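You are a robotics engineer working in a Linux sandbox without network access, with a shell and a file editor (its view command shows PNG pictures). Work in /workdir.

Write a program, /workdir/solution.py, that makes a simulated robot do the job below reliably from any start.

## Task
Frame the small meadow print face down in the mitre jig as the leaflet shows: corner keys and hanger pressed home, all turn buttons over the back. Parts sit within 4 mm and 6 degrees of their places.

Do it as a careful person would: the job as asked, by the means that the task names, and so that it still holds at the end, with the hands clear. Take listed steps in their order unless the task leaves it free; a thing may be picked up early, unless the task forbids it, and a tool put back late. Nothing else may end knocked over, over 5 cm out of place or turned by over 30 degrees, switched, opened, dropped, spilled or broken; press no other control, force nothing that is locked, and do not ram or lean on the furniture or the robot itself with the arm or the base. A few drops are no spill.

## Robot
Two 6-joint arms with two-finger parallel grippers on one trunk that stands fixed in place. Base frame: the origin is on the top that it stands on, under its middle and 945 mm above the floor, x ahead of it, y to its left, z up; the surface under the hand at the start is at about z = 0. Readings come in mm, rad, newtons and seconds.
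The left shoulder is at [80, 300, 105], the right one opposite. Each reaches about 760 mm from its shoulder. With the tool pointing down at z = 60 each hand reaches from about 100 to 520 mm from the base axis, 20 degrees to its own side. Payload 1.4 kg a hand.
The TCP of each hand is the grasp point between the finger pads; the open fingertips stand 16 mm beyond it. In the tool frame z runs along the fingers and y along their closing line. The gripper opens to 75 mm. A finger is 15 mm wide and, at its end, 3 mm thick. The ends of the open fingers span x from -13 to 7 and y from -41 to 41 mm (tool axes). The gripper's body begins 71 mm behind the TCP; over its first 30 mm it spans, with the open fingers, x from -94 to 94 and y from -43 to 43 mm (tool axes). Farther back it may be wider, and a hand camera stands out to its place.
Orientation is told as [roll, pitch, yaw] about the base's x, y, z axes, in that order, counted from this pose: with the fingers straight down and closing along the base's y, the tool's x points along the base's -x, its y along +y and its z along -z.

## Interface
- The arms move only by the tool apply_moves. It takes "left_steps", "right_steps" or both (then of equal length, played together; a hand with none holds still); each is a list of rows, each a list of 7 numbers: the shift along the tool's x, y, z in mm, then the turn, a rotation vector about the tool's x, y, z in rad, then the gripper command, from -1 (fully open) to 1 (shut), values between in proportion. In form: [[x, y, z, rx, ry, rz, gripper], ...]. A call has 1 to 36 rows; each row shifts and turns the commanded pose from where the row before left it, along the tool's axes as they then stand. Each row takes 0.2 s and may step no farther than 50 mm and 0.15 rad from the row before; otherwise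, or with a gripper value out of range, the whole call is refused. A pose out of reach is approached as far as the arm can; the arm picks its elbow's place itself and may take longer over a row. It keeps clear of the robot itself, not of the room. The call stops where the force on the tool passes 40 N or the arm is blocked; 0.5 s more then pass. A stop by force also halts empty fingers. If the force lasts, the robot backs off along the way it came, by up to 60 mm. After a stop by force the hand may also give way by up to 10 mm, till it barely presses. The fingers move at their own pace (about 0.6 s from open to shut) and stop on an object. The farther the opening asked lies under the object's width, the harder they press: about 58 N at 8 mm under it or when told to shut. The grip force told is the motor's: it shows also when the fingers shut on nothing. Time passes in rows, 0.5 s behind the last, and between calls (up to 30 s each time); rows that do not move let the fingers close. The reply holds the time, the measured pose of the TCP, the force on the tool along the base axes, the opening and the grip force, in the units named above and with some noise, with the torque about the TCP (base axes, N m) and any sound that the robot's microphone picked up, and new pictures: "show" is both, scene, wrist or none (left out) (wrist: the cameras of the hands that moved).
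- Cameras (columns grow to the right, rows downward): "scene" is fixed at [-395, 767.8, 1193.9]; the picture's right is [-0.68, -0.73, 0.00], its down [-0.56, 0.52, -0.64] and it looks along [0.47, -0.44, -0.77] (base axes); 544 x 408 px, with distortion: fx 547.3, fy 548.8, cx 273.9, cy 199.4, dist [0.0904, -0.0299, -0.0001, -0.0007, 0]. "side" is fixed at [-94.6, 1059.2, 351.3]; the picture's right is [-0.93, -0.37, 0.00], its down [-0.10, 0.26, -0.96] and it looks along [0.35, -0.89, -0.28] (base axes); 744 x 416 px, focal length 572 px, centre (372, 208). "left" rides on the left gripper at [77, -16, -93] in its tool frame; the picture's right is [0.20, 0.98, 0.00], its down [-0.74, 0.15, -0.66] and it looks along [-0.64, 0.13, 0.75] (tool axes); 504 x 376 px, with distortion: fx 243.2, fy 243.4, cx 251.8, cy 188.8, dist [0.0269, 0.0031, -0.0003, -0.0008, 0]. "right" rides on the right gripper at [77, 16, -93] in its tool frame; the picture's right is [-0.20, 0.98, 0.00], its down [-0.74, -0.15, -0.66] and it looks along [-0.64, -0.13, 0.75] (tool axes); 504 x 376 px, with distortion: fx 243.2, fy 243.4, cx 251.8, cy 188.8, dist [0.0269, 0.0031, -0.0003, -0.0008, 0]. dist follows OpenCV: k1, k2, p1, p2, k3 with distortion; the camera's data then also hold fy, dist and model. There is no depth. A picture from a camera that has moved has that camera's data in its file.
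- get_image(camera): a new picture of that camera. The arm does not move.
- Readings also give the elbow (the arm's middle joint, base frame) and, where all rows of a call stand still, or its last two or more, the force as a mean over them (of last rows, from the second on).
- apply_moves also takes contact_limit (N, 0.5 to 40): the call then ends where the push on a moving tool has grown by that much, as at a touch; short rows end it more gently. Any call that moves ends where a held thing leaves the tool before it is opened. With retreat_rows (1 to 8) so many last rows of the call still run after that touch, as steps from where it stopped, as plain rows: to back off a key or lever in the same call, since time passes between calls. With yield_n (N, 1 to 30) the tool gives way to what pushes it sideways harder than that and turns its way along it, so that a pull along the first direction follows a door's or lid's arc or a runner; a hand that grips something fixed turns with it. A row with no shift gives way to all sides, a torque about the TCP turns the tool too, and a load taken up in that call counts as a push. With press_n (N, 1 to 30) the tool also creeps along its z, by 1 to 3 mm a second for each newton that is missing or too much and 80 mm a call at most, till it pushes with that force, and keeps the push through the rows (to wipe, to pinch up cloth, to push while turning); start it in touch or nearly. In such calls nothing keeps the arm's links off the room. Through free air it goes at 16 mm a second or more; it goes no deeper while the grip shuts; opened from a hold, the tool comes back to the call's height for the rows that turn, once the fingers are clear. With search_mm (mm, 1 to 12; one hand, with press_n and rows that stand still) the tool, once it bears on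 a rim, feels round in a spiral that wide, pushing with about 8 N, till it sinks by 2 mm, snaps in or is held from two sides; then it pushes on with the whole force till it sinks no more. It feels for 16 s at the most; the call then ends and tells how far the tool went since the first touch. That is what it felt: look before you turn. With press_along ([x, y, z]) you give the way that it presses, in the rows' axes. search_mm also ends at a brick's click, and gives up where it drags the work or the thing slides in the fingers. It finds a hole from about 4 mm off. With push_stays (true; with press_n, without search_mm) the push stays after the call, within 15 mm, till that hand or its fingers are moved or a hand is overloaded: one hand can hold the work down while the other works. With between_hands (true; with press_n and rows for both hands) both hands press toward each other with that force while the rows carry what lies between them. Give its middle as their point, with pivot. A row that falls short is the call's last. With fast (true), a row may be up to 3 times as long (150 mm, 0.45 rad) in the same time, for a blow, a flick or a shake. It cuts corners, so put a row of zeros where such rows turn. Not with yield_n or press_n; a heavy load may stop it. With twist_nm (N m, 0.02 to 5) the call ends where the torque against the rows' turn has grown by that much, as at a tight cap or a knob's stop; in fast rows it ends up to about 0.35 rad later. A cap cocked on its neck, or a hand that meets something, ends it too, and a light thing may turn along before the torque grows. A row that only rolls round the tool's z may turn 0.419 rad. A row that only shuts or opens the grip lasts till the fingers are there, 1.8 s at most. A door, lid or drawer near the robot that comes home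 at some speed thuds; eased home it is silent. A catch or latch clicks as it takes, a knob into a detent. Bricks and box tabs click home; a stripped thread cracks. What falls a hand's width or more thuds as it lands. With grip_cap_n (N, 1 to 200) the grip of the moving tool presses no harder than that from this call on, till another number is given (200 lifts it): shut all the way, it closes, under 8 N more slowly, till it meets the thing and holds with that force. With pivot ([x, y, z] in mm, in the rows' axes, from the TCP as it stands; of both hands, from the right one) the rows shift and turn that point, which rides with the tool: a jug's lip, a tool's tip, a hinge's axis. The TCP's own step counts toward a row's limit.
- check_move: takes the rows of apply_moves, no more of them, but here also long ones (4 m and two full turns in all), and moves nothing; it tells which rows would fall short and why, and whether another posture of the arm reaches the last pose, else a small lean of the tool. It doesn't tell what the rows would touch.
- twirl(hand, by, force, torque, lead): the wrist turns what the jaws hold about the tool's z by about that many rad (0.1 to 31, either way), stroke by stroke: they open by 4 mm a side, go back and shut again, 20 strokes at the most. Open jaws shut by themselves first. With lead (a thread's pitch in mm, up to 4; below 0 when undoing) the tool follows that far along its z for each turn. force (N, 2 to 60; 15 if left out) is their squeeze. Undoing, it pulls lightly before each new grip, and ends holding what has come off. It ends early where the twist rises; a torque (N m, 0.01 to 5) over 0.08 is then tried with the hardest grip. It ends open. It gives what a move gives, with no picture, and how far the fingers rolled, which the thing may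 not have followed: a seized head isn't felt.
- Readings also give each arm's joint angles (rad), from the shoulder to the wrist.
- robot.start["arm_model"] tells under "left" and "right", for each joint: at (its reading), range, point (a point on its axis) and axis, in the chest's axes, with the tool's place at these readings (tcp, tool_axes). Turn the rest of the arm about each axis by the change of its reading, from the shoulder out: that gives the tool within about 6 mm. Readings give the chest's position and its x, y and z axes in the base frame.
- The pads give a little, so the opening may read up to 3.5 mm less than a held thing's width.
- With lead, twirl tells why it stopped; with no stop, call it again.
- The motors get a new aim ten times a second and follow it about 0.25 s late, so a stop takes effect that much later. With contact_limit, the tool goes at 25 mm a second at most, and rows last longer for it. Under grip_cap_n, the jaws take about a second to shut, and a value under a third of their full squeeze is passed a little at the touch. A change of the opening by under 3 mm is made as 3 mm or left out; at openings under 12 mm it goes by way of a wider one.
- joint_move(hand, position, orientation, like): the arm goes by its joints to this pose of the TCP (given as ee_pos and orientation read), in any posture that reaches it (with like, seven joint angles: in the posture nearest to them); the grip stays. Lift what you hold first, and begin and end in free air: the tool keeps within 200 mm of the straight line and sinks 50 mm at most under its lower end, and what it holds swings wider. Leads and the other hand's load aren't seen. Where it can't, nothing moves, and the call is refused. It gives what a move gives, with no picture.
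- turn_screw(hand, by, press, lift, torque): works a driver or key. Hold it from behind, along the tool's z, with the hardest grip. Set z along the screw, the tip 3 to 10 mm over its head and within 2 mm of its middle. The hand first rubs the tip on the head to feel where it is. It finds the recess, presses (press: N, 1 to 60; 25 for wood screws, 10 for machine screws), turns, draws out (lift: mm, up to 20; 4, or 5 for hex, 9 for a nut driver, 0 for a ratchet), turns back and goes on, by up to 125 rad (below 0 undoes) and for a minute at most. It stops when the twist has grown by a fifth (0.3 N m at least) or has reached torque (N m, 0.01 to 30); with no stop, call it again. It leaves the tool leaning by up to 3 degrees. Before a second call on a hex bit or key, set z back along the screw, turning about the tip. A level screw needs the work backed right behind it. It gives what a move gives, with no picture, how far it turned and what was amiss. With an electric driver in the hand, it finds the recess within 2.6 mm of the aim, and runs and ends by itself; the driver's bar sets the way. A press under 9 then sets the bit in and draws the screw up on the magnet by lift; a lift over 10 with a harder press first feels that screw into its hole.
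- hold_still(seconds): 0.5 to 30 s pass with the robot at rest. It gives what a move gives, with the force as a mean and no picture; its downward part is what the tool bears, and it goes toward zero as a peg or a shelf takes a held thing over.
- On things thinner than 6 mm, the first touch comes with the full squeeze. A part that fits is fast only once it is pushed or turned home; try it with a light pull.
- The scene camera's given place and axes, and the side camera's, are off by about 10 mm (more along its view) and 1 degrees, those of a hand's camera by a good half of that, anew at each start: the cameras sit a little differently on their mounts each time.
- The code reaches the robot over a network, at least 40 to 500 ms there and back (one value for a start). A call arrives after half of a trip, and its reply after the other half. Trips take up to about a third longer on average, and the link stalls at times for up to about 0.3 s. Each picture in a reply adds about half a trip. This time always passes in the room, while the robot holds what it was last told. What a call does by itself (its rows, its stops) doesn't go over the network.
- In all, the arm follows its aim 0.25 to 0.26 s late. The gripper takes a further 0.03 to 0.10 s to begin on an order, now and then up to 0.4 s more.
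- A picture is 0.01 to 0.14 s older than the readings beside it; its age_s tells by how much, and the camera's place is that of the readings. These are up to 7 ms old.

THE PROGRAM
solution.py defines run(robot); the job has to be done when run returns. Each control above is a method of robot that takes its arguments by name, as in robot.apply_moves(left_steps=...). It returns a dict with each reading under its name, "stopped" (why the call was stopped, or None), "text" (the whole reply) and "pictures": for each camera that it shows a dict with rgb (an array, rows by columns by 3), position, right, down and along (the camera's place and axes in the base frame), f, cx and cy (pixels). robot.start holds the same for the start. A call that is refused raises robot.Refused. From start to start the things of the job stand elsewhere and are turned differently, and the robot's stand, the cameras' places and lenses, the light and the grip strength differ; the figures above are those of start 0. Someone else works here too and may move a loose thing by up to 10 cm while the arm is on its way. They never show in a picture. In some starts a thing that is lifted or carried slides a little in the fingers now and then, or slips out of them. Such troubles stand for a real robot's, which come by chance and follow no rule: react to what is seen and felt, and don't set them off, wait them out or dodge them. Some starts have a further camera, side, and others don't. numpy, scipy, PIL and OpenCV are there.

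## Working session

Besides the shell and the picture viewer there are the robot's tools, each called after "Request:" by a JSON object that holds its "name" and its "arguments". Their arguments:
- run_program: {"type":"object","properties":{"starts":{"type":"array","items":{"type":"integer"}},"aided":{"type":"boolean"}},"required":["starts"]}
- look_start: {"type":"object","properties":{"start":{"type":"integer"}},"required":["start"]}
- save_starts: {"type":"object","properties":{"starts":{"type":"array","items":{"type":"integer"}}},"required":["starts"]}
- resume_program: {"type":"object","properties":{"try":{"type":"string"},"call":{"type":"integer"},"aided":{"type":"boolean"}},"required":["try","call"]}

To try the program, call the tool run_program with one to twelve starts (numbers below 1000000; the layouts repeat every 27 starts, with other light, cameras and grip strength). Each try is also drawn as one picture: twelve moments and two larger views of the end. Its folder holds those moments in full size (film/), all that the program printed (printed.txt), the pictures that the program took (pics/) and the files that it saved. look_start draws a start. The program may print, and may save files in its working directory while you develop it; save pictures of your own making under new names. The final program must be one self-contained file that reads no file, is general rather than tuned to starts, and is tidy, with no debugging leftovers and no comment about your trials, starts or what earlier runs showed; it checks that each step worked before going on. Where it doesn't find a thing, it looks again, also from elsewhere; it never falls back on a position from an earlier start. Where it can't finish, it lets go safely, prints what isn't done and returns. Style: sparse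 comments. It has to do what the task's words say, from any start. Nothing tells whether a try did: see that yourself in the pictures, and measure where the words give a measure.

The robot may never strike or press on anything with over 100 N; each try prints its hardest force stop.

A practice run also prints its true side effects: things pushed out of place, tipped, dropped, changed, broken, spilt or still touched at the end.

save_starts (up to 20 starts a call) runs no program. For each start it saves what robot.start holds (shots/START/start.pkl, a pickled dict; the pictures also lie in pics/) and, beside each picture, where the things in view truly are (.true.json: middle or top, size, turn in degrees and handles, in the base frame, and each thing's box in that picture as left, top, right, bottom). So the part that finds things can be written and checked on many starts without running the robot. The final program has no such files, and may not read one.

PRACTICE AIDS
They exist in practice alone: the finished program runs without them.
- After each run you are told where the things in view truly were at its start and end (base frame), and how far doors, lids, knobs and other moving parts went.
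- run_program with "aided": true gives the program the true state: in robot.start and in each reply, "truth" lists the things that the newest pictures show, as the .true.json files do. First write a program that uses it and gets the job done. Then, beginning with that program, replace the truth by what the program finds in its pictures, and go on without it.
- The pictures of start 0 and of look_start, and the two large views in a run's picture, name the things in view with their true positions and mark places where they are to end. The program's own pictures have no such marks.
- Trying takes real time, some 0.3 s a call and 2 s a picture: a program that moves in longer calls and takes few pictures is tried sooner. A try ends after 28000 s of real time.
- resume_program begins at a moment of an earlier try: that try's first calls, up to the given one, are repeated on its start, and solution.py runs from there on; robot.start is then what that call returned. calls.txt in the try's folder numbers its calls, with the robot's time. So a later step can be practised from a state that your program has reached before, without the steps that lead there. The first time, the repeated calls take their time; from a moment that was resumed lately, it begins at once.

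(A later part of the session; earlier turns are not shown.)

```bash
cd /workdir && cat src/c_kinematics.py src/d_models.py src/e_arm.py
```

```text
# ---------------------------------------------------------------- kinematics

UPPER, FORE, BEND = 264., np.hypot(245, 60), np.arctan2(60, 245)
WRIST_TO_TCP = np.array([44., 0., 166.3])
LOW = np.array([-2.4, -1.45, .5, -1.5, -1.5, -2.03])
HIGH = np.array([2.4, 2., 2.95, 1.5, 1.5, 2.03])


def joints_for(side, T):
    """Joint angles of an ideal arm at a tool pose; None beyond its reach."""
    R = T[:3, :3]
    w = T[:3, 3] - R @ WRIST_TO_TCP - [60, 300 * side, 105]
    azimuth = np.arctan2(w[1], w[0])
    R = rot([0, 0, -azimuth]) @ R
    swing, pitch = np.arcsin(np.clip(R[1, 2], -1, 1)), np.arctan2(R[0, 2], -R[2, 2])
    M = (rot([0, -pitch, 0]) @ rot([swing, 0, 0]) @ DOWN).T @ R
    r, h = np.hypot(w[0], w[1]) - 20 - 74 * np.sin(pitch), w[2] + 74 * np.cos(pitch)
    c = (UPPER ** 2 + r * r + h * h - FORE ** 2) / (2 * UPPER * np.hypot(r, h))
    if abs(c) > 1:
        return None
    shoulder = np.arctan2(r, h) - np.arccos(c)
    elbow = np.arctan2(r - UPPER * np.sin(shoulder), h - UPPER * np.cos(shoulder)) + BEND - shoulder
    return np.array([azimuth, shoulder, elbow, np.pi - pitch - shoulder - elbow, swing, np.arctan2(M[1, 0], M[0, 0])])


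def chain(side, q):
    """Tool pose of an ideal arm, and a point on and the direction of each joint's axis."""
    Z = rot([0, 0, q[0]])
    foot, f = np.array([60., 300 * side, 105]), q[1] + q[2] - BEND
    shoulder = foot + Z[:, 0] * 20
    elbow = shoulder + UPPER * (Z[:, 0] * np.sin(q[1]) + UP * np.cos(q[1]))
    wrist = elbow + FORE * (Z[:, 0] * np.sin(f) + UP * np.cos(f))
    B = Z @ rot([0, q[1] + q[2] + q[3] - np.pi, 0])
    centre = wrist - 74 * B[:, 2]
    R = B @ rot([q[4], 0, 0]) @ DOWN @ rot([0, 0, q[5]])
    return (pose(centre + R @ WRIST_TO_TCP, R), np.array([foot, shoulder, elbow, wrist, centre, centre]),
            np.array([UP, Z[:, 1], Z[:, 1], Z[:, 1], B[:, 0], R[:, 2]]))


def gravity(side, q):
    T, P, A = chain(side, q)
    places = np.array([P[0], (P[1] + P[2]) / 2, (P[2] + P[3]) / 2, P[3] + .74 * (P[4] - P[3]) + 30 * A[4], P[4],
                       app(T, (-35, 0, -90))])
    weights = np.triu(np.tile([0, .0144, .0096, .0046, .0039, .0059], (6, 1)))
    lever = weights @ places - weights.sum(1)[:, None] * P
    return lever[:, 0] * A[:, 1] - lever[:, 1] * A[:, 0]


def margin(q):
    return -1. if q is None else min((q - LOW).min(), (HIGH - q).min())


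class Calibration:
    """How the true tool pose follows from the motors: offsets, sag, play, and the arm's and tool's seats."""
    MEAN = np.r_[np.zeros(6), rad([0, .035, .02, .4, .55, 0]), rad([-.14, -.04, -.02, -.03, -.05, -.05]), np.zeros(6),
                 0, 0, .7, 0, 0, 0]
    SPREAD = np.r_[[.05] * 6, rad([.01, .03, .04, .25, .25, .2]), [rad(.03)] * 6,
                   1.5, 1.5, 1.5, .01, .01, 1e-5, .4, .25, .4, .002, .003, .002]

    def __init__(self, side, x=np.zeros(30)):
        self.side, self.x = side, x
        v = self.MEAN + x * self.SPREAD
        self.offset, self.sag, self.play = v[:6], v[6:12], v[12:18]
        self.base, self.tool = pose(R=rot(v[21:24])), twist(v[24:])
        home = downward((400, 300 * side, 125))
        self.base[:3, 3] = home[:3, 3] + v[18:21] - self.pose(joints_for(side, home))[:3, 3]

    def pose(self, q, way=0., load=None):
        load = gravity(self.side, q) if load is None else load
        return self.base @ chain(self.side, q + self.offset + self.sag * load + self.play * way)[0] @ self.tool

    def joints(self, T, way=0.):
        q = joints_for(self.side, inv(self.base) @ T @ inv(self.tool))
        if q is not None:
            q = q - self.offset - self.play * way
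            return q - self.sag * gravity(self.side, q)


def fit_calibration(views, jig, x):
    """Both arms' calibrations and the jig's pose; a view is (side, joints, way, jig in the tool's frame)."""
    loads = [gravity(side, q) for side, q, *_ in views]

    def unpack(x):
        return {1: Calibration(1, x[3:33]), -1: Calibration(-1, x[33:])}, jig @ flat(x[0] * 40, x[1] * 40, 0, x[2] * 8)

    def errors(x):
        arms, J = unpack(x)
        out = []
        for (side, q, way, seen), load in zip(views, loads):
            E = inv(J) @ arms[side].pose(q, way, load) @ seen
            out += [E[:3, 3] / .3, (E - E.T)[[2, 0, 1], [1, 2, 0]] / rad(.16)]
        return np.concatenate(out)

    x = robust_fit(errors, x, 1e3, np.ones(63), 1)[0]
    x = robust_fit(errors, x, 4., np.ones(63), 2)[0]
    return x, *unpack(x)


# ---------------------------------------------------------------- the kit

JIG_LEVEL = 12.
PLATE_TOP = 5.1
DEPTH, LIP = 22., 8.
LENGTHS = {'short': 178., 'long': 229.}
PIVOTS = {'short': (0.,), 'long': (-40., 40.)}
SIDES = {'right': ('short', flat(0, -99.5, 0, 0)), 'far': ('long', flat(74, 0, 0, 90)),
         'near': ('long', flat(-74, 0, 0, -90)), 'left': ('short', flat(0, 99.5, 0, 180))}
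SHEET = 63.5, 89.
THICKNESS = {'glazing': 2., 'mount': 2., 'print': 2., 'foam': 5., 'back': 3.}
RACK_SLOTS = {'print': 72.9, 'glazing': 36.9, 'foam': -.5, 'mount': -35.5, 'back': -71.8}
CORNERS = [flat(a * 74.6, b * 100.1, 0, -45 * a * b) for a in (1, -1) for b in (1, -1)]


def jig_shape():
    """Origin on the jig's floor, x along its arrow."""
    plate = (-58.6, 58.6, -84.05, 84.05)
    shape = Shape().add('blue', *prism(rect(*plate), 0, 1.6), ring(rect(*plate, 3.3), PLATE_TOP))
    for a, b in itertools.product((1, -1), repeat=2):
        for r in (a * 89.5, a * 103.5, b * 70, b * 129), (a * 44.5, a * 89.5, b * 115, b * 129):
            shape.add('blue', *prism(rect(*r), 0, 6.8), ring(rect(*r, 3.2), 10))
    for part in [(29.1, 0), (-3.4, 29.3), (-3.4, -29.3)], rect(-29.05, -3.4, -9.85, 9.85):
        shape.add('yellow', *prism(part, PLATE_TOP, PLATE_TOP + .1))
    return shape


def mitred(kind, y0, y1):
    half = LENGTHS[kind] / 2 - 15
    return [(y0 - half, y0), (half - y0, y0), (half - y1, y1), (y1 - half, y1)]


def moulding_shape(kind, buttons=True):
    """Origin under its middle, y towards the rebate."""
    shape = Shape().add('wood', *prism(mitred(kind, -15, 9), 0, DEPTH)).add('wood', *prism(mitred(kind, 9, 15), 0, LIP))
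    for x in PIVOTS[kind] if buttons else ():
        shape.join(BUTTON, shift(x, 2, DEPTH))
    return shape


def key_shape():
    """Origin under its middle, x along it."""
    shape = Shape()
    for a in (1, -1):
        shape.add('brass', ring([(0, -2), (a * 8.8, -4.2), (a * 8.8, 4.2), (0, 2)], 0),
                  *prism([(0, -3.1), (a * 10, -5.5), (a * 10, 5.5), (0, 3.1)], 3, 16))
    return shape


def sheet_shape(name):
    """Origin in the middle of its face, x towards its top, z through it to its back."""
    w, h = SHEET
    parts = [(-w, w, -h, h)] if name != 'mount' else [(-w, w, 66, h), (-w, w, -h, -66), (41.3, w, -66, 66), (-w, -41.3, -66, 66)]
    shape = Shape()
    for part in parts:
        shape.add(name, *prism(rect(*part), 0, THICKNESS[name]))
    return shape


def in_rack(name):
    return pose((0, RACK_SLOTS[name] + THICKNESS[name] / 2, 6 + SHEET[0]), np.array([[0., -1, 0], [0, 0, -1], [1, 0, 0]]))


JIG = jig_shape()
BUTTON = Shape().add('brass', *prism(rect(-4.5, 20, -4.9, 4.9), 0, 2)).add('brass', *prism(rect(8, 20, -1.5, 1.5), 2, 12))
MOULDINGS = {kind: moulding_shape(kind) for kind in LENGTHS}
LEAFLET = Shape().add('paper', *[[(x, -210, 5.5), (x, 210, 5.5), (x + 149, 210, 263.5), (x + 149, -210, 263.5)] for x in (0, .2)])
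KEY = key_shape()
KEY_SLOT = Shape()
for end in 10.2, -10.2:
    KEY_SLOT.add('slot', *prism([(0, -3.4), (end, -5.75), (end, 5.75), (0, 3.4)], DEPTH, DEPTH + .1))
HOLDER = Shape().add('holder', *prism(rect(-60, 60, -94.5, 94.5), 0, 26))
SHEETS = {name: sheet_shape(name) for name in THICKNESS}
POST, POST_AT = Shape().add('metal', *prism(circle(3.87), 4.9, 5)), 22.
HANGER = Shape().add('brass', *prism(circle(9.05), 0, 9)).add('brass', *prism(rect(6, 27.9, -7.7, 7.7), 0, 2))
HANGER.add('hole', *prism(circle(4.2), 9, 9.05)).add('hole', *prism(circle(3.95, 19.8), 2, 2.05))


# ---------------------------------------------------------------- moving an arm

FRICTION = np.array([4.2, 15, 6, 7.5, 7.5, 7]) / 1000
SCATTER = np.array([1.2, 3, 6, 4, 2, 2]) / 1000
OPEN = 75.


class Slipped(Failed):
    """The held thing left the fingers."""


class Short(Failed):
    """An arm fell short of a pose."""


def box(T, x0, x1, y0, y1, z0, z1):
    """An obstacle: the pose of its middle, inverted, and its half sizes."""
    low, high = np.array([x0, y0, z0]), np.array([x1, y1, z1])
    return inv(T @ pose((low + high) / 2)), abs(high - low) / 2


def box_gaps(balls, boxes):
    """Least distance from balls (x, y, z, radius) to each box."""
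    M, half = np.array([b[0] for b in boxes]), np.array([b[1] for b in boxes])
    d = abs(balls[:, :3] @ M[:, :3, :3].transpose(0, 2, 1) + M[:, None, :3, 3]) - half[:, None]
    return (norm(np.maximum(d, 0), axis=2) + np.minimum(d.max(2), 0) - balls[:, 3]).min(1)


def ball_gap(a, b):
    return (norm(a[:, None, :3] - b[None, :, :3], axis=2) - a[:, 3:] - b[:, 3]).min()


def beads(points, radius, step):
    """Balls along a polyline."""
    points = np.array(points, float)
    P = np.vstack([np.linspace(a, b, int(norm(b - a) / step) + 2) for a, b in zip(points, points[1:])])
    return np.c_[P, np.full(len(P), radius)]


def moved(T, balls):
    return np.c_[app(T, balls[:, :3]), balls[:, 3]]


FINGER_BALLS = np.vstack([beads([(4, 1.5, -58), (4, 1.5, 14.5), (-5, 1.5, 14.5), (-33, 3, -16), (-78, 5, -60)], 1.5, 11),
                          beads([(4, 3, 3), (4, 7, -14), (4, 23, -52), (4, 23, -66), (-75, 20, -66)], 1.5, 14)])


class Arm:
    def __init__(self, job, name):
        self.job, self.name, self.side = job, name, 1 if name == 'left' else -1
        self.cal, self.mount = Calibration(self.side), nominal_mount(self.side)
        self.fix, self.way, self.droop, self.q = np.eye(4), np.zeros(6), np.zeros(6), None
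        self.gap, self.load, self.hold = OPEN, None, np.eye(4)
        self.update(job.robot.start)
        self.aim, self.aim_known = self.read, False
        self.body = np.array([(x, y, -82, 24) for x in (-72, -40, -8) for y in (-22, 22)] +
                             [(-44, 0, -118, 34), (77, -16 * self.side, -97, 21), (35, -8 * self.side, -105, 16)], float)

    def update(self, reply):
        self.read = pose(reply[self.name + '_ee_pos'], Rotation.from_euler('xyz', reply[self.name + '_orientation']).as_matrix() @ DOWN)
        q = joints_for(self.side, self.read)
        if self.q is not None:
            self.way = np.clip(self.way + (q - self.q) / .0024, -1, 1)
        self.q, self.opening = q, reply[self.name + '_opening']
        self.force = np.array(reply[self.name + '_contact_force'])

    @property
    def T(self):
        return self.fix @ self.cal.pose(self.q, self.way)

    @property
    def other(self):
        return self.job.right if self.side > 0 else self.job.left

    def joints(self, T, way=0.):
        return self.cal.joints(inv(self.fix) @ T, way)

    # clearance

    def hand_balls(self, gap=None):
        fingers = FINGER_BALLS + [0, (self.gap if gap is None else gap) / 2, 0, 0]
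        return np.vstack([fingers, fingers * [1, -1, 1, 1], self.body])

    def balls(self, q, gap=None, loaded=True):
        T, P, A = chain(self.side, q + self.cal.offset)
        links = [[(*P[4], 36), (*(P[4] + 48 * A[4]), 36), (*(P[3] + 40 * A[4]), 32)],
                 np.c_[np.linspace(P[3], P[2], 6), [40, 36, 36, 40, 45, 50]], np.c_[np.linspace(P[2], P[1], 5), [45] * 5]]
        hand = self.hand_balls(gap)
        if loaded and self.load:
            hand = np.vstack([hand, moved(self.hold, self.load.kind.balls)])
        return moved(self.fix @ self.cal.base, np.vstack([moved(T, hand)] + links))

    def clearance(self, q, gap=None, skip=(), other=True):
        """Least distance from the arm and its load to the room, the robot's mast and the other arm."""
        if margin(q) < 0:
            return -np.inf
        B, skip = self.balls(q, gap), (*skip, self.load)
        least = min(box_gaps(B[:-1], [b for name, b in self.job.obstacles.items() if name not in skip]).min(),
                    (norm(B[:, :2], axis=1) - B[:, 3]).min() - 65,
                    ball_gap(B[:-14], np.array([(60, 300 * self.side, *ball) for ball in ((15, 46), (55, 46), (105, 60))])))
        return min(least, ball_gap(B, self.other.balls(self.other.q)) - 10) if other else least

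    def room(self, T, gap=None, skip=(), other=False):
        return self.clearance(self.joints(T), gap, skip, other)

    # rows

    def send(self, aims, gap=None):
        """Plays these commanded poses."""
        self.gap = self.gap if gap is None else gap
        grip = float(np.clip(1 - 2 * self.gap / OPEN, -1, 1))
        path = [self.aim]
        for aim in aims:
            distance, angle = apart(path[-1], aim)
            n, last = int(max(distance / 45, angle / 8)) + 1, path[-1]
            path += [blend(last, aim, (i + 1) / n) for i in range(n)]
        rows = [[*map(float, untwist(inv(a) @ b)), grip] for a, b in zip(path, path[1:])]
        for i in range(0, len(rows), 36):
            reply = self.job.call('apply_moves', **{self.name + '_steps': rows[i:i + 36]})
            if reply['stopped'] or any('reach' in key for key in reply):
                self.aim, self.aim_known = self.read, False
                if 'left the tool' in (reply['stopped'] or ''):
                    raise Slipped(f'something slipped out of the {self.name} hand')
                raise Short(f"the {self.name} arm was stopped: {reply['stopped'] or 'out of reach'}")
        self.aim = path[-1]

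    def aim_at(self, q):
        return chain(self.side, np.clip(q, LOW - .03, HIGH + .03))[0]

    def lag(self):
        """How far each joint's command leads it, beyond what holds it against gravity."""
        return joints_for(self.side, self.aim) - self.q - self.droop

    def follow(self, qs, learn=True):
        """Goes through these joint angles, leading each joint by its friction."""
        lead, aims, first, last = np.clip(self.lag() / FRICTION, -1, 1), [], self.q, self.q
        for q in qs:
            lead = np.clip(lead + (q - last) / .002, -1, 1)
            aims.append(self.aim_at(q + self.droop + lead * FRICTION))
            last = q
        self.send(aims + aims[-1:])
        if learn:
            self.droop = self.droop + .4 * (abs(self.q - first) > .015) * np.clip(self.lag() - lead * FRICTION, -.02, .02)

    def settle(self, T, across=.5, height=.8, angle=.8, point=(0, 0, TIP), tries=14, way=UP):
        """Brings a point of the tool to its place in small steps, by the joints that are likeliest to get it there."""
        weights = np.diag(1 / np.r_[across, across, height, [rad(angle)] * 3])
        weights[:2, 2] = -way[:2] / way[2] / across
        for _ in range(tries):
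            now = self.T
            e = weights @ np.r_[app(T, point) - app(now, point), rotvec(T[:3, :3] @ now[:3, :3].T)]
            if max(norm(e[:2]), abs(e[2]), norm(e[3:])) < 1:
                return True
            ideal, P, A = chain(self.side, self.q + self.cal.offset)
            J = weights @ np.c_[np.cross(A, app(ideal, point) - P), A].T
            options = []
            for used in list(itertools.product((False, True), repeat=6))[1:]:
                dq = np.zeros(6)
                dq[list(used)] = np.linalg.lstsq(J[:, used], e, rcond=None)[0]
                scatter = np.minimum(SCATTER, .4 * SCATTER + .4 * abs(dq)) * used
                options.append((norm(e - J @ dq) ** 2 + norm(J * scatter) ** 2, dq))
            dq = min(options, key=lambda o: o[0])[1]
            lag, sign = self.lag(), np.sign(dq)
            lag = np.where(dq == 0, lag, sign * np.clip(lag * sign, .8 * FRICTION, FRICTION + .02))
            self.send([self.aim_at(self.q + self.droop + lag + dq)] * 2)
        return False

    def dip(self, T, point, rise, depth):
        """Lowers a point of the tool through its place at T by the shoulder alone, while friction holds the other joints."""
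        q, shoulder = self.joints(T), np.eye(6)[1]
        _, P, A = chain(self.side, q + self.cal.offset)
        way = np.cross(A[1], app(T, point) - P[1])
        start = self.fix @ self.cal.pose(q + shoulder * rise / way[2])
        self.move(start, 8)
        n = _S['calls']  # DEV
        self.settle(start, .35, 1.6, 1, point, 18, way)
        e = app(self.T, point) - app(T, point); say('dip', _S['calls'] - n, e - way * e[2] / way[2], e[2]); q0 = self.q  # DEV
        angle = (app(T, point)[2] - depth - app(self.T, point)[2]) / way[2] + FRICTION[1]
        rest = self.q + self.droop + self.lag() / 2
        self.send([self.aim_at(rest + shoulder * (angle - self.lag()[1] / 2) * t) for t in (0, .4, .7, 1, 1)])
        e = app(self.T, point) - app(T, point); say('dipped', e - way * e[2] / way[2], e[2], (self.q - q0) * 1000, self.force)  # DEV

    def wiggle(self, T, radius, turns=2, start=None):
        """Circles on the way to a pose, so that friction holds neither the joints nor a part that is being set in."""
        angles = np.arange(8 * turns + 3) * np.pi / 4
        radii = radius * np.minimum(1, np.minimum(angles + .8, angles[-1] - angles) / 2.3)
        centres = [T if start is None else blend(start, T, t) for t in ramp(angles, 0, angles[-8])]
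        qs = [self.joints(shift(r * np.cos(a), r * np.sin(a)) @ centre) for r, a, centre in zip(radii, angles, centres)]
        if min(map(margin, qs)) < -.03:
            return self.move(T)
        self.send([self.aim_at(q + self.droop) for q in qs])

    def line(self, T, step=25., start=None):
        start = self.T if start is None else start
        distance, angle = apart(start, T)
        n = int(max(distance / step, angle / min(6, step / 2))) + 1
        return [self.joints(blend(start, T, (i + 1) / n)) for i in range(n)]

    def move(self, T, step=15.):
        """Straight to a pose, without looking for obstacles."""
        qs = self.line(T, step)
        if min(map(margin, qs)) < -.03:
            raise Failed(f'the {self.name} arm cannot reach')
        self.follow(qs)

    def above(self, T, height):
        """The pose so much higher, leaning forward where the arm is at its end."""
        heading = rad(self.heading_to(T[:3, 3]))
        for lean in range(0, 50, 4):
            goal = pose(T[:3, 3] + UP * height, rot(rad(lean) * np.array([np.sin(heading), -np.cos(heading), 0])) @ T[:3, :3])
            if margin(self.joints(goal)) > .01:
                return goal
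        raise Failed(f'the {self.name} arm cannot rise')

    def lift(self, height, step=15.):
        first = shift(z=min(height, 25)) @ self.T
        if height > 25 and margin(self.joints(first)) > 0:
            return self.follow(self.line(first, step) + self.line(self.above(self.T, height), step, first))
        return self.move(self.above(self.T, height), step)

    def fingers(self, gap):
        self.send([self.aim] * 3, gap)

    def push(self, force):
        """Bears down till something snaps home or the force is reached, and comes back."""
        start, depth = self.aim, 0.
        while not self.job.snapped and self.force[2] < force and depth < 85:
            depth += np.clip((force - self.force[2]) / 1.2, 3, 12)
            self.send([shift(z=-depth) @ start] * 3)
            say('push', depth, self.force, app(self.T, (0, 0, TIP)), self.job.snapped)
        self.send([shift(z=-depth * t) @ start for t in (.7, .4, .1)])

    def renew_aim(self):
        """A stop or a push leaves the commanded pose unknown; this sets it anew, in free air."""
        if not self.aim_known:
            angles = Rotation.from_matrix(self.read[:3, :3] @ DOWN).as_euler('xyz')
            aim = self.read
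            self.job.call('joint_move', hand=self.name, position=aim[:3, 3].tolist(), orientation=angles.tolist(),
                          like=self.job.reply[self.name + '_joint angles'])
            self.aim, self.aim_known = aim, True

    # planning

    def between(self, a, b):
        n = int(max(abs(b - a).max() / .09, apart(chain(self.side, a)[0], chain(self.side, b)[0])[0] / 28)) + 1
        return [a + (b - a) * (i + 1) / n for i in range(n)]

    def route(self, goal, skip=()):
        """Legs of joint angles that lead to the goal, clear of everything."""
        start = self.q
        ends = self.clearance(np.clip(start, LOW, HIGH), skip=skip), self.clearance(goal, skip=skip)
        if ends[1] < 0:
            raise Failed(f'the {self.name} arm has no room at its goal')
        near = [chain(self.side, q)[0][:3, 3] for q in (start, goal)]

        def free(qs):
            for q in qs:
                if margin(q) < -.035:
                    return False
                p = chain(self.side, q)[0][:3, 3]
                need = min([18] + [e - 3 + .15 * norm(p - at) for e, at in zip(ends, near)])
                if self.clearance(np.clip(q, LOW, HIGH), skip=skip) < need:
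                    return False
            return True

        line = self.line(self.fix @ self.cal.pose(goal))
        if free(line) and abs(np.diff([start] + line, axis=0)).max() < .3:
            return [line]
        if free(self.between(start, goal)):
            return [self.between(start, goal)]
        trees = [(start, None)], [(goal, None)]
        for i in range(1500):
            spread = .15 + i / 400
            target = np.clip(start + (goal - start) * self.job.random.random() +
                             self.job.random.normal(0, spread, 6) * [1, .8, .8, 1, .6, 1], LOW + .12, HIGH - .12)
            joined = []
            for tree in trees:
                node = min(tree, key=lambda n: norm(n[0] - target))
                if free(self.between(node[0], target)[::-1]):
                    tree.append((target, node))
                    joined.append(tree[-1])
            if len(joined) == 2:
                path = []
                for node in joined:
                    path.reverse()
                    while node:
                        path.append(node[0])
                        node = node[1]
                legs, i = [], 0
                while i < len(path) - 1:
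                    j = next(j for j in range(len(path) - 1, i, -1) if j <= i + 1 or free(self.between(path[i], path[j])))
                    legs.append(self.between(path[i], path[j]))
                    i = j
                return legs
        raise Failed(f'the {self.name} arm finds no way')

    def travel(self, T, skip=()):
        if apart(self.T, T)[0] > 90:
            self.fix = np.eye(4)
        if self.other.in_way(self, T):
            self.other.park()
        self.go(self.joints(T), skip)

    def go(self, q, skip=()):
        for last in False, False, True:
            try:
                self.renew_aim()
                for leg in self.route(q, skip):
                    self.follow(leg)
                return
            except Short:
                if last:
                    raise

    def in_way(self, mover, T):
        if self.load is not None or margin(mover.joints(T)) < 0:
            return False
        return ball_gap(mover.balls(mover.joints(T)), self.balls(self.q)) < 60

    def park(self):
        q = np.array([.3 * self.side, -.55, 1.85, 1.35, 0, 0])
        if abs(self.q - q).max() > .1:
            self.go(q)

    # looking

    def look(self):
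        self.send([self.aim])
        data = self.job.call('get_image', camera=self.name)['pictures'][self.name]
        pic = Picture(data, self.mount, self.opening, self.T @ self.mount)
        pic.data, self.picture = data, pic
        pic.hide(np.vstack([self.balls(self.q)[-14:], self.other.balls(self.other.q, loaded=False)]))
        return pic

    def viewpoint(self, target, distance, heading, tilt, roll=0., ahead=20.):
        """Tool pose whose camera has the target this far off, in the free part of its picture."""
        R = downward((0, 0, 0), heading, tilt, roll)[:3, :3]
        ray = R @ np.array([-np.sin(rad(ahead)), .06 * self.side, np.cos(rad(ahead))])
        return pose(np.asarray(target) - ray * distance - R @ self.mount[:3, 3], R)

    def heading_to(self, p):
        return np.degrees(np.arctan2(p[1] - 300 * self.side, p[0] - 60))

    def view(self, target, distance, heading=None, tilt=0., ahead=20.):
        """Goes to the nearest possible viewpoint to the one asked for, and takes a picture."""
        self.gap = self.gap if self.load else OPEN
        heading = self.heading_to(target) if heading is None else heading
        options = itertools.product((0, 15, -15, 30, -30, 50, -50, 75, -75, 105, -105, 180), (0, -15, 10, 20, 32, 45),
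                                    (0, 25, 55, 90), (0, -12, 12))
        for dh, dt, dd, da in sorted(options, key=lambda o: abs(o[0]) + 2 * abs(o[1]) + .7 * o[2] + 1.5 * abs(o[3])):
            T = self.viewpoint(target, distance + dd, heading + dh, tilt + dt, 0, ahead + da)
            if margin(self.joints(T)) > .03 and self.room(T, other=self.other.load is not None) > 14:
                self.travel(T)
                return self.job.look(self)
        raise Failed(f'the {self.name} arm cannot look there')
```

```bash
cd /workdir && cat src/f_job.py src/g_things.py
```

```text
# ---------------------------------------------------------------- the job

class Station:
    """The robot, the jig and what stands around them."""

    def __init__(self, robot):
        self.robot, self.reply, self.calibrated, self.snapped = robot, robot.start, False, False
        self.random = np.random.default_rng(0)
        self.left, self.right = Arm(self, 'left'), Arm(self, 'right')
        self.arms = self.left, self.right
        room = np.eye(4)
        self.obstacles = {'bench': box(room, -300, 900, -1200, 1200, -100, 0), 'wall': box(room, 640, 900, -1200, 1200, 0, 900),
                          'leaflet': box(room, 430, 640, -330, 380, 0, 150), 'unseen': box(room, 230, 640, -700, 700, 0, 135)}

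    def call(self, name, **arguments):
        reply = getattr(self.robot, name)(**arguments)
        self.snapped |= 'snap' in (reply.get('heard') or '')
        if 'left_ee_pos' in reply:
            self.reply = reply
            for arm in self.arms:
                arm.update(reply)
        return reply

    def look(self, arm):
        return arm.look()

    def spot_jig(self, pic):
        """The jig's fit in a picture, starting from its arrow on the blue plate."""
        best = None
        for blob in pic.blobs('yellow', 120):
            P = pic.on_level(blob, JIG_LEVEL + PLATE_TOP)
            middle = P.mean(0)
            around = pic.read('blue', middle + np.array(ring(circle(45), 0)))
            if (around > .5).sum() < 9:
                continue
            for yaw in range(0, 360, 20):
                T = flat(middle[0], middle[1], JIG_LEVEL, yaw)
                probes = app(T, ring([(22, 0), (3, 18), (3, -18), (-22, 0), (-12, 20), (-12, -20), (22, 17), (22, -17)], PLATE_TOP))
                if np.nansum((pic.read('yellow', probes) - .5) * np.repeat([1, -1], 4)) > 2.4:
                    fit = Fit([pic], JIG, T, [20, 20, 25, 6, 6, 10], (25, 16, 10, 6, 3, 2))
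                    best = fit if best is None or fit.count > best.count else best
        return best if best and best.share > .6 and best.count > 150 else None

    def find_jig(self):
        for arm in self.arms:
            arm.lift(50)
        for arm in self.arms:
            arm.park()
        for y, arm in itertools.product((60, -60, 180), self.arms):
            fit = self.spot_jig(arm.view((300, y * arm.side, 0), 360, -60 * arm.side, 15))
            if fit:
                return flat(*fit.T[:2, 3], JIG_LEVEL, yaw_of(fit.T))
        raise Failed('the jig was not found')

    def set_jig(self, J):
        self.jig = J
        self.obstacles['jig'] = box(J, -108, 108, -135, 135, -JIG_LEVEL, 0)
        self.obstacles['plate'] = box(J, -58, 58, -84, 84, 0, PLATE_TOP)
        for a, b in itertools.product((1, -1), repeat=2):
            self.obstacles[f'side block {a} {b}'] = box(J, a * 90, a * 104, b * 70, b * 129, 0, 10)
            self.obstacles[f'end block {a} {b}'] = box(J, a * 45, a * 104, b * 115, b * 129, 0, 10)
        self.set_leaflet(J @ shift(125, 0, -JIG_LEVEL), 260)

    def set_leaflet(self, T, half):
        self.obstacles['leaflet'] = box(T @ turn(y=30), -5, 200, -half, half, 0, 310)

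    def find_leaflet(self, pics):
        starts = [self.jig @ shift(138, y, -JIG_LEVEL) for y in (0, 28, -28, 56, -56)]
        fit = best_fit(pics, LEAFLET.among(starts[0], [(JIG, self.jig)]), starts, [10, 20, 0, 0, 0, 3], (25, 16, 10, 6, 3, 2), .6)
        say('leaflet', fit.share, tw(inv(self.jig) @ fit.T))
        if fit.share > .42:
            self.set_leaflet(fit.T, 212)

    def calibration_poses(self, arm, count):
        """Well spread views of the jig."""
        poses = []
        for _ in range(3000):
            heading, tilt, roll, distance = self.random.uniform((-115, -15, -25, 185), (115, 50, 25, 260))
            T = arm.viewpoint(self.jig[:3, 3], distance, arm.heading_to(self.jig[:3, 3]) + heading, tilt, roll)
            if margin(arm.joints(T)) > .1 and arm.room(T) > 25:
                poses.append(T)
            if len(poses) == 150:
                break
        Q = np.array([arm.joints(T) for T in poses]) * [3, 2, 2, 1.5, 1.5, 1]
        chosen = [int(norm(Q - Q.mean(0), axis=1).argmin())]
        while len(chosen) < count:
            chosen.append(int(norm(Q[:, None] - Q[chosen], axis=2).min(1).argmax()))
        return [poses[i] for i in sorted(chosen, key=lambda i: Q[i, 5])]

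    def calibrate(self):
        """Learns where each camera sits and how each arm's readings err, from views of the jig."""
        rough = self.find_jig()
        self.set_jig(rough)
        self.obstacles['unseen'] = box(rough, -70, 340, -800, -165, -JIG_LEVEL, 123)
        self.obstacles['low'] = box(np.eye(4), 0, 640, -700, 750, 0, 30)
        views, pics, x = [], [], np.zeros(63)
        for arm in self.arms:
            arm.other.park()
            shots = []
            for i, T in enumerate(self.calibration_poses(arm, 9)):
                arm.gap = (OPEN, 45)[i % 2]
                arm.travel(T)
                shots.append((arm.look(), arm.q, arm.way))
            arm.mount, share = fit_mount([s[0] for s in shots], arm.side)
            for pic, q, way in shots:
                pic = Picture(pic.data, arm.mount, pic.opening, arm.cal.pose(q, way) @ arm.mount)
                fit = self.spot_jig(pic)
                if fit:
                    views.append((arm.side, q, way, arm.mount @ inv(pic.T) @ fit.T))
                    pics.append(pic)
            if share < .5 or sum(v[0] == arm.side for v in views) < 5:
                raise Failed(f'the {arm.name} camera could not be calibrated')
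            for _ in range(2):
                x, cals, J = fit_calibration(views, rough, x)
            self.left.cal, self.right.cal = cals[1], cals[-1]
            self.set_jig(J)
            arm.gap = OPEN
            arm.park()
        for pic, (*_, seen) in zip(pics, views):
            pic.T = self.jig @ inv(seen) @ pic.mount
        self.find_leaflet(pics)
        self.calibrated = True


# ---------------------------------------------------------------- finding the loose parts

class Kind:
    """A sort of part: its looks, its extent, and its grasps; the rough ones only get it out of a tight spot."""

    def __init__(self, name, shape, extent, balls, width, grasps, rough=(), turns=(0,)):
        self.name, self.shape, self.extent, self.balls, self.width, self.turns = name, shape, extent, balls, width, turns
        self.grasps, self.exact = [*grasps, *rough], len(grasps)


class Thing:
    def __init__(self, kind, T, score=0.):
        self.kind, self.T, self.score, self.placed = kind, T, score, False

    def box(self):
        return box(self.T, *self.kind.extent)

    def distance(self, p):
        return box_gaps(np.array([[*p, 0]]), [self.box()])[0]


def grasp(x, y, z, heading, pitch):
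    """Tool pose on a part, with the fingers' lowest corner at height z."""
    return downward((x, y, z + 5.7 * abs(np.sin(rad(pitch)))), heading, pitch) @ shift(z=-TIP)


def rough_grasps(z):
    return [(2 + abs(pitch) / 15 + 3 * (heading % 90 > 0), grasp(0, 0, z, heading, pitch))
            for heading in range(0, 360, 18) for pitch in (0, 18, 35, 50, -20)]


def moulding_kind(name):
    half = LENGTHS[name] / 2
    balls = np.vstack([beads([(14 - half, 0, 11), (half - 14, 0, 11)], 15, 14), beads([(3 - half, -12, 11), (half - 3, -12, 11)], 5, 60)])
    grasps = [(abs(x) / 20 + (pitch / 14) ** 2, grasp(x, -3, 10.5, heading, pitch))
              for x in (0, 22, -22, 40, -40) for heading in (0, 180) for pitch in (0, 12, 25, 40, -10)]
    return Kind(name, MOULDINGS[name], (-half, half, -15, 15, 0, DEPTH), balls, 24., grasps)


def edge_grasp(name, x, y, direction):
    """Tool pose that pinches a sheet at this point of its edge, the fingers pointing this way in its plane."""
    return flat(x, y, THICKNESS[name] / 2, direction) @ pose(R=np.array([[0., 0, 1], [-1, 0, 0], [0, -1, 0]])) @ shift(z=BITE - TIP)


def sheet_kind(name):
    w, h = SHEET
    outline = ring(rect(-w, w, -h, h, 6), 1)
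    balls = np.vstack([beads(outline + outline[:1], 8, 20), beads([(0, -45, 1), (0, 45, 1)], 8, 50)])
    grasps = [(abs(y + 35) / 40 + abs(pitch) / 15, edge_grasp(name, w, y, 180 + pitch)) for y in (-65, -35, -22) for pitch in (0, 12, 22, 30, 38)]
    return Kind(name, SHEETS[name], (-w, w, -h, h, 0, THICKNESS[name]), balls, THICKNESS[name], grasps)


BITE = 17.
KINDS = {name: moulding_kind(name) for name in LENGTHS} | {name: sheet_kind(name) for name in THICKNESS}
KINDS['key'] = Kind('key', KEY, (-10, 10, -6, 6, 0, 16), beads([(-5, 0, 7), (5, 0, 7)], 7, 10), 20.,
                    [(abs(pitch) / 10, grasp(0, 0, 8, heading, pitch)) for heading in (90, -90) for pitch in (0, 10, 22, 35, -10)],
                    rough_grasps(6), (0, 180))
KINDS['hanger'] = Kind('hanger', HANGER, (-9, 28, -9, 9, 0, 9), beads([(0, 0, 7), (20, 0, 7)], 8, 10), 18.,
                       [((pitch / 12) ** 2 + abs(wrap(heading, 180)) / 30, grasp(0, 0, 1, heading, pitch))
                        for heading in (0, 180, 15, -15, 165, -165) for pitch in (0, 10, 20, 30, -10)], rough_grasps(3))


def lying(T, level):
    return flat(T[0, 3], T[1, 3], level, yaw_of(T))


def spot_mouldings(pics, jig, cell=2.5):
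    """Mouldings in these pictures: a match of their footprints in a view from above, then of their outlines."""
    X, Y = np.meshgrid(np.arange(-40, 660, cell), np.arange(-720, 880, cell), indexing='ij')
    on_jig = (abs(app(inv(jig), np.stack([X, Y, X * 0], -1))[..., :2]) < [108, 135]).all(-1)
    level, total, count = on_jig * (JIG_LEVEL + PLATE_TOP), np.zeros(X.shape), np.zeros(X.shape)
    for pic in pics:
        seen = np.minimum(*[pic.read('solid', np.stack([X, Y, level + z], -1)) for z in (3, 18)])
        weight = ~np.isnan(seen) / (1 + (np.hypot(X - pic.T[0, 3], Y - pic.T[1, 3]) / 200) ** 4)
        total, count = total + weight * np.nan_to_num(seen - .5), count + weight
    top = (total / (count + .01)).astype(np.float32)
    u, v = np.meshgrid(*[np.arange(-56, 57) * cell] * 2, indexing='ij')
    guesses = []
    for name, length in LENGTHS.items():
        scores = []
        for yaw in rad(np.arange(0, 180, 4)):
            along, across = abs(u * np.cos(yaw) + v * np.sin(yaw)) - length / 2, abs(v * np.cos(yaw) - u * np.sin(yaw))
            parts = (along < -20) & (across < 9), (along < -20) & (across > 18) & (across < 26), (along > 0) & (along < 18) & (across < 12)
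            kernel = sum(w * part / part.sum() for w, part in zip((1.2, -.5, -.3), parts))
            scores.append(cv2.filter2D(top, -1, kernel.astype(np.float32), borderType=cv2.BORDER_CONSTANT))
        best, yaws = np.max(scores, 0), np.argmax(scores, 0) * 4.
        for i, j in np.argwhere((best > .42) & (best == cv2.dilate(best, np.ones((9, 9))))):
            guesses.append((best[i, j], KINDS[name], flat(X[i, j], Y[i, j], level[i, j], yaws[i, j])))
    found = []
    for _, kind, T in sorted(guesses, key=lambda g: -g[0])[:24]:
        if any(thing.distance(T[:3, 3]) < 3 for thing in found):
            continue
        others = [(thing.kind.shape, thing.T) for thing in found]
        near = sorted((pic for pic in pics if pic.pixels(app(T, [(x, 0, 10) for x in (-80, -40, 0, 40, 80)]))[1].sum() > 1),
                      key=lambda pic: norm(pic.T[:3, 3] - T[:3, 3]))[:3]
        slack = [6, 4, 6] if T[2, 3] else [1, .5, .5]
        fit = max((Fit(near, kind.shape.among(S, others), S, [10, 5, *slack, 4], (10, 6, 4, 2))
                   for S in (T @ shift(y=3), T @ turn(z=180) @ shift(y=3))), key=lambda fit: fit.share)
        fit = best_fit(near, kind.shape.among(fit.T, others), [fit.T @ shift(x) for x in (0, 6, -6)], [5, 2, *slack, 1], good=.7)
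        beyond = app(fit.T, [[(a * (kind.extent[1] + 6), -6, z) for z in (2, 11, 20)] for a in (1, -1)])
        if fit.share > .5 and fit.count > 60 and np.any([pic.read('solid', beyond) < .2 for pic in pics], (0, 2)).all():
            found.append(Thing(kind, fit.T if T[2, 3] else lying(fit.T, 0), fit.share * fit.count ** .5))
    return found


def spot_small(pic, ground):
    """Keys and hangers in a picture, by the silhouettes of its brass-coloured patches."""
    found = []
    for blob in pic.blobs('brass', 35):
        level = ground(pic, blob.mean(0))
        if level is None:
            continue
        middle = pic.on_level(blob.mean(0), level + 7)
        distance = norm(middle - pic.T[:3, 3])
        if distance > 430 or not 100 < len(blob) * (distance / pic.f[0]) ** 2 < 900:
            continue
        r = int(30 * pic.f[0] / distance)
        uv = (blob.mean(0).round() + np.stack(np.meshgrid(*[np.arange(-r, r + 1, 1 + r // 25)] * 2), -1)).reshape(-1, 2)
        uv = uv[(uv >= 0).all(1) & (uv < pic.size).all(1)]
        uv = uv[grab(pic.hidden, uv) < .5]
        D, brass = pic.ray(uv), grab(pic.maps['brass'], uv)
        guesses = []
        for kind in KINDS['key'], KINDS['hanger']:
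            for yaw in range(0, 360 // len(kind.turns), 12):
                T = flat(middle[0], middle[1], level, yaw) @ shift(-np.mean(kind.extent[:2]) * .7)
                inside = kind.shape.seen_material(inv(pic.T) @ T, D) != 'none'
                guesses.append((np.minimum(inside, brass).sum() / np.maximum(inside, brass).sum(), kind, T))
        fits = [(Fit([pic], kind.shape, T, [4, 4, .5, .5, .5, 12], (5, 3, 2, 2)), kind)
                for overlap, kind, T in sorted(guesses, key=lambda g: -g[0])[:5] if overlap > .5]
        if fits:
            fit, kind = max(fits, key=lambda f: f[0].share)
            if fit.share > .6 and fit.count > 14:
                found.append(Thing(kind, lying(fit.T, level), fit.share * fit.count ** .5))
    return found


def rack_shape(names):
    shape = Shape().join(HOLDER)
    for name in set(names) - {'glazing'}:
        shape.join(SHEETS[name], in_rack(name))
    return shape


def spot_rack(pic, names):
    """Fit of the rack with these sheets in it, from the best match of its brown parts."""
    shape, best, guesses = rack_shape(names), None, []
    for blob in sorted(pic.blobs('solid', 350), key=len, reverse=True):
        guess = pic.on_level(blob.mean(0), 35)
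        if 200 < guess[0] < 640 and all(norm(guess - other) > 110 for other in guesses):
            guesses.append(guess)
    for guess in guesses[:2]:
        middle, r = pic.pixels(np.array([[*guess[:2], 50.]]))[0][0], int(190 * pic.f[0] / norm(pic.T[:3, 3] - guess))
        uv = (middle + np.stack(np.meshgrid(*[np.arange(-r, r, max(3, r // 22))] * 2), -1)).reshape(-1, 2)
        uv = uv[(uv >= 0).all(1) & (uv < pic.size).all(1)]
        uv = uv[grab(pic.hidden, uv) < .5] if len(uv) else uv
        if len(uv) < 200:
            continue
        D, brown = pic.ray(uv), grab(pic.maps['solid'], uv)

        def score(v):
            seen = shape.seen_material(inv(pic.T) @ flat(v[0], v[1], 0, v[2]), D)
            return np.where((seen == 'holder') | (seen == 'back'), brown - .45, -.2 * brown * (seen != 'none')).sum()

        starts = [np.array([guess[0] + x, guess[1] + y, yaw]) for x in (-50, 0, 50) for y in range(-90, 91, 18) for yaw in (-30, -15, 0, 15, 30)]
        for v in sorted(starts, key=score)[-3:]:
            for step in 16, 8, 8, 4, 4, 2:
                v = max((v + np.array(d) * [1.5, .7, .5] * step for d in itertools.product((0, -1, 1), repeat=3)), key=score)
            fit = Fit([pic], shape, flat(v[0], v[1], 0, v[2]), [6, 6, 2, .4, .4, 3], (9, 6, 4, 3, 2))
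            best = fit if best is None or fit.count * fit.share > best.count * best.share else best
    return best if best and best.share > .55 and best.count > 150 else None
```

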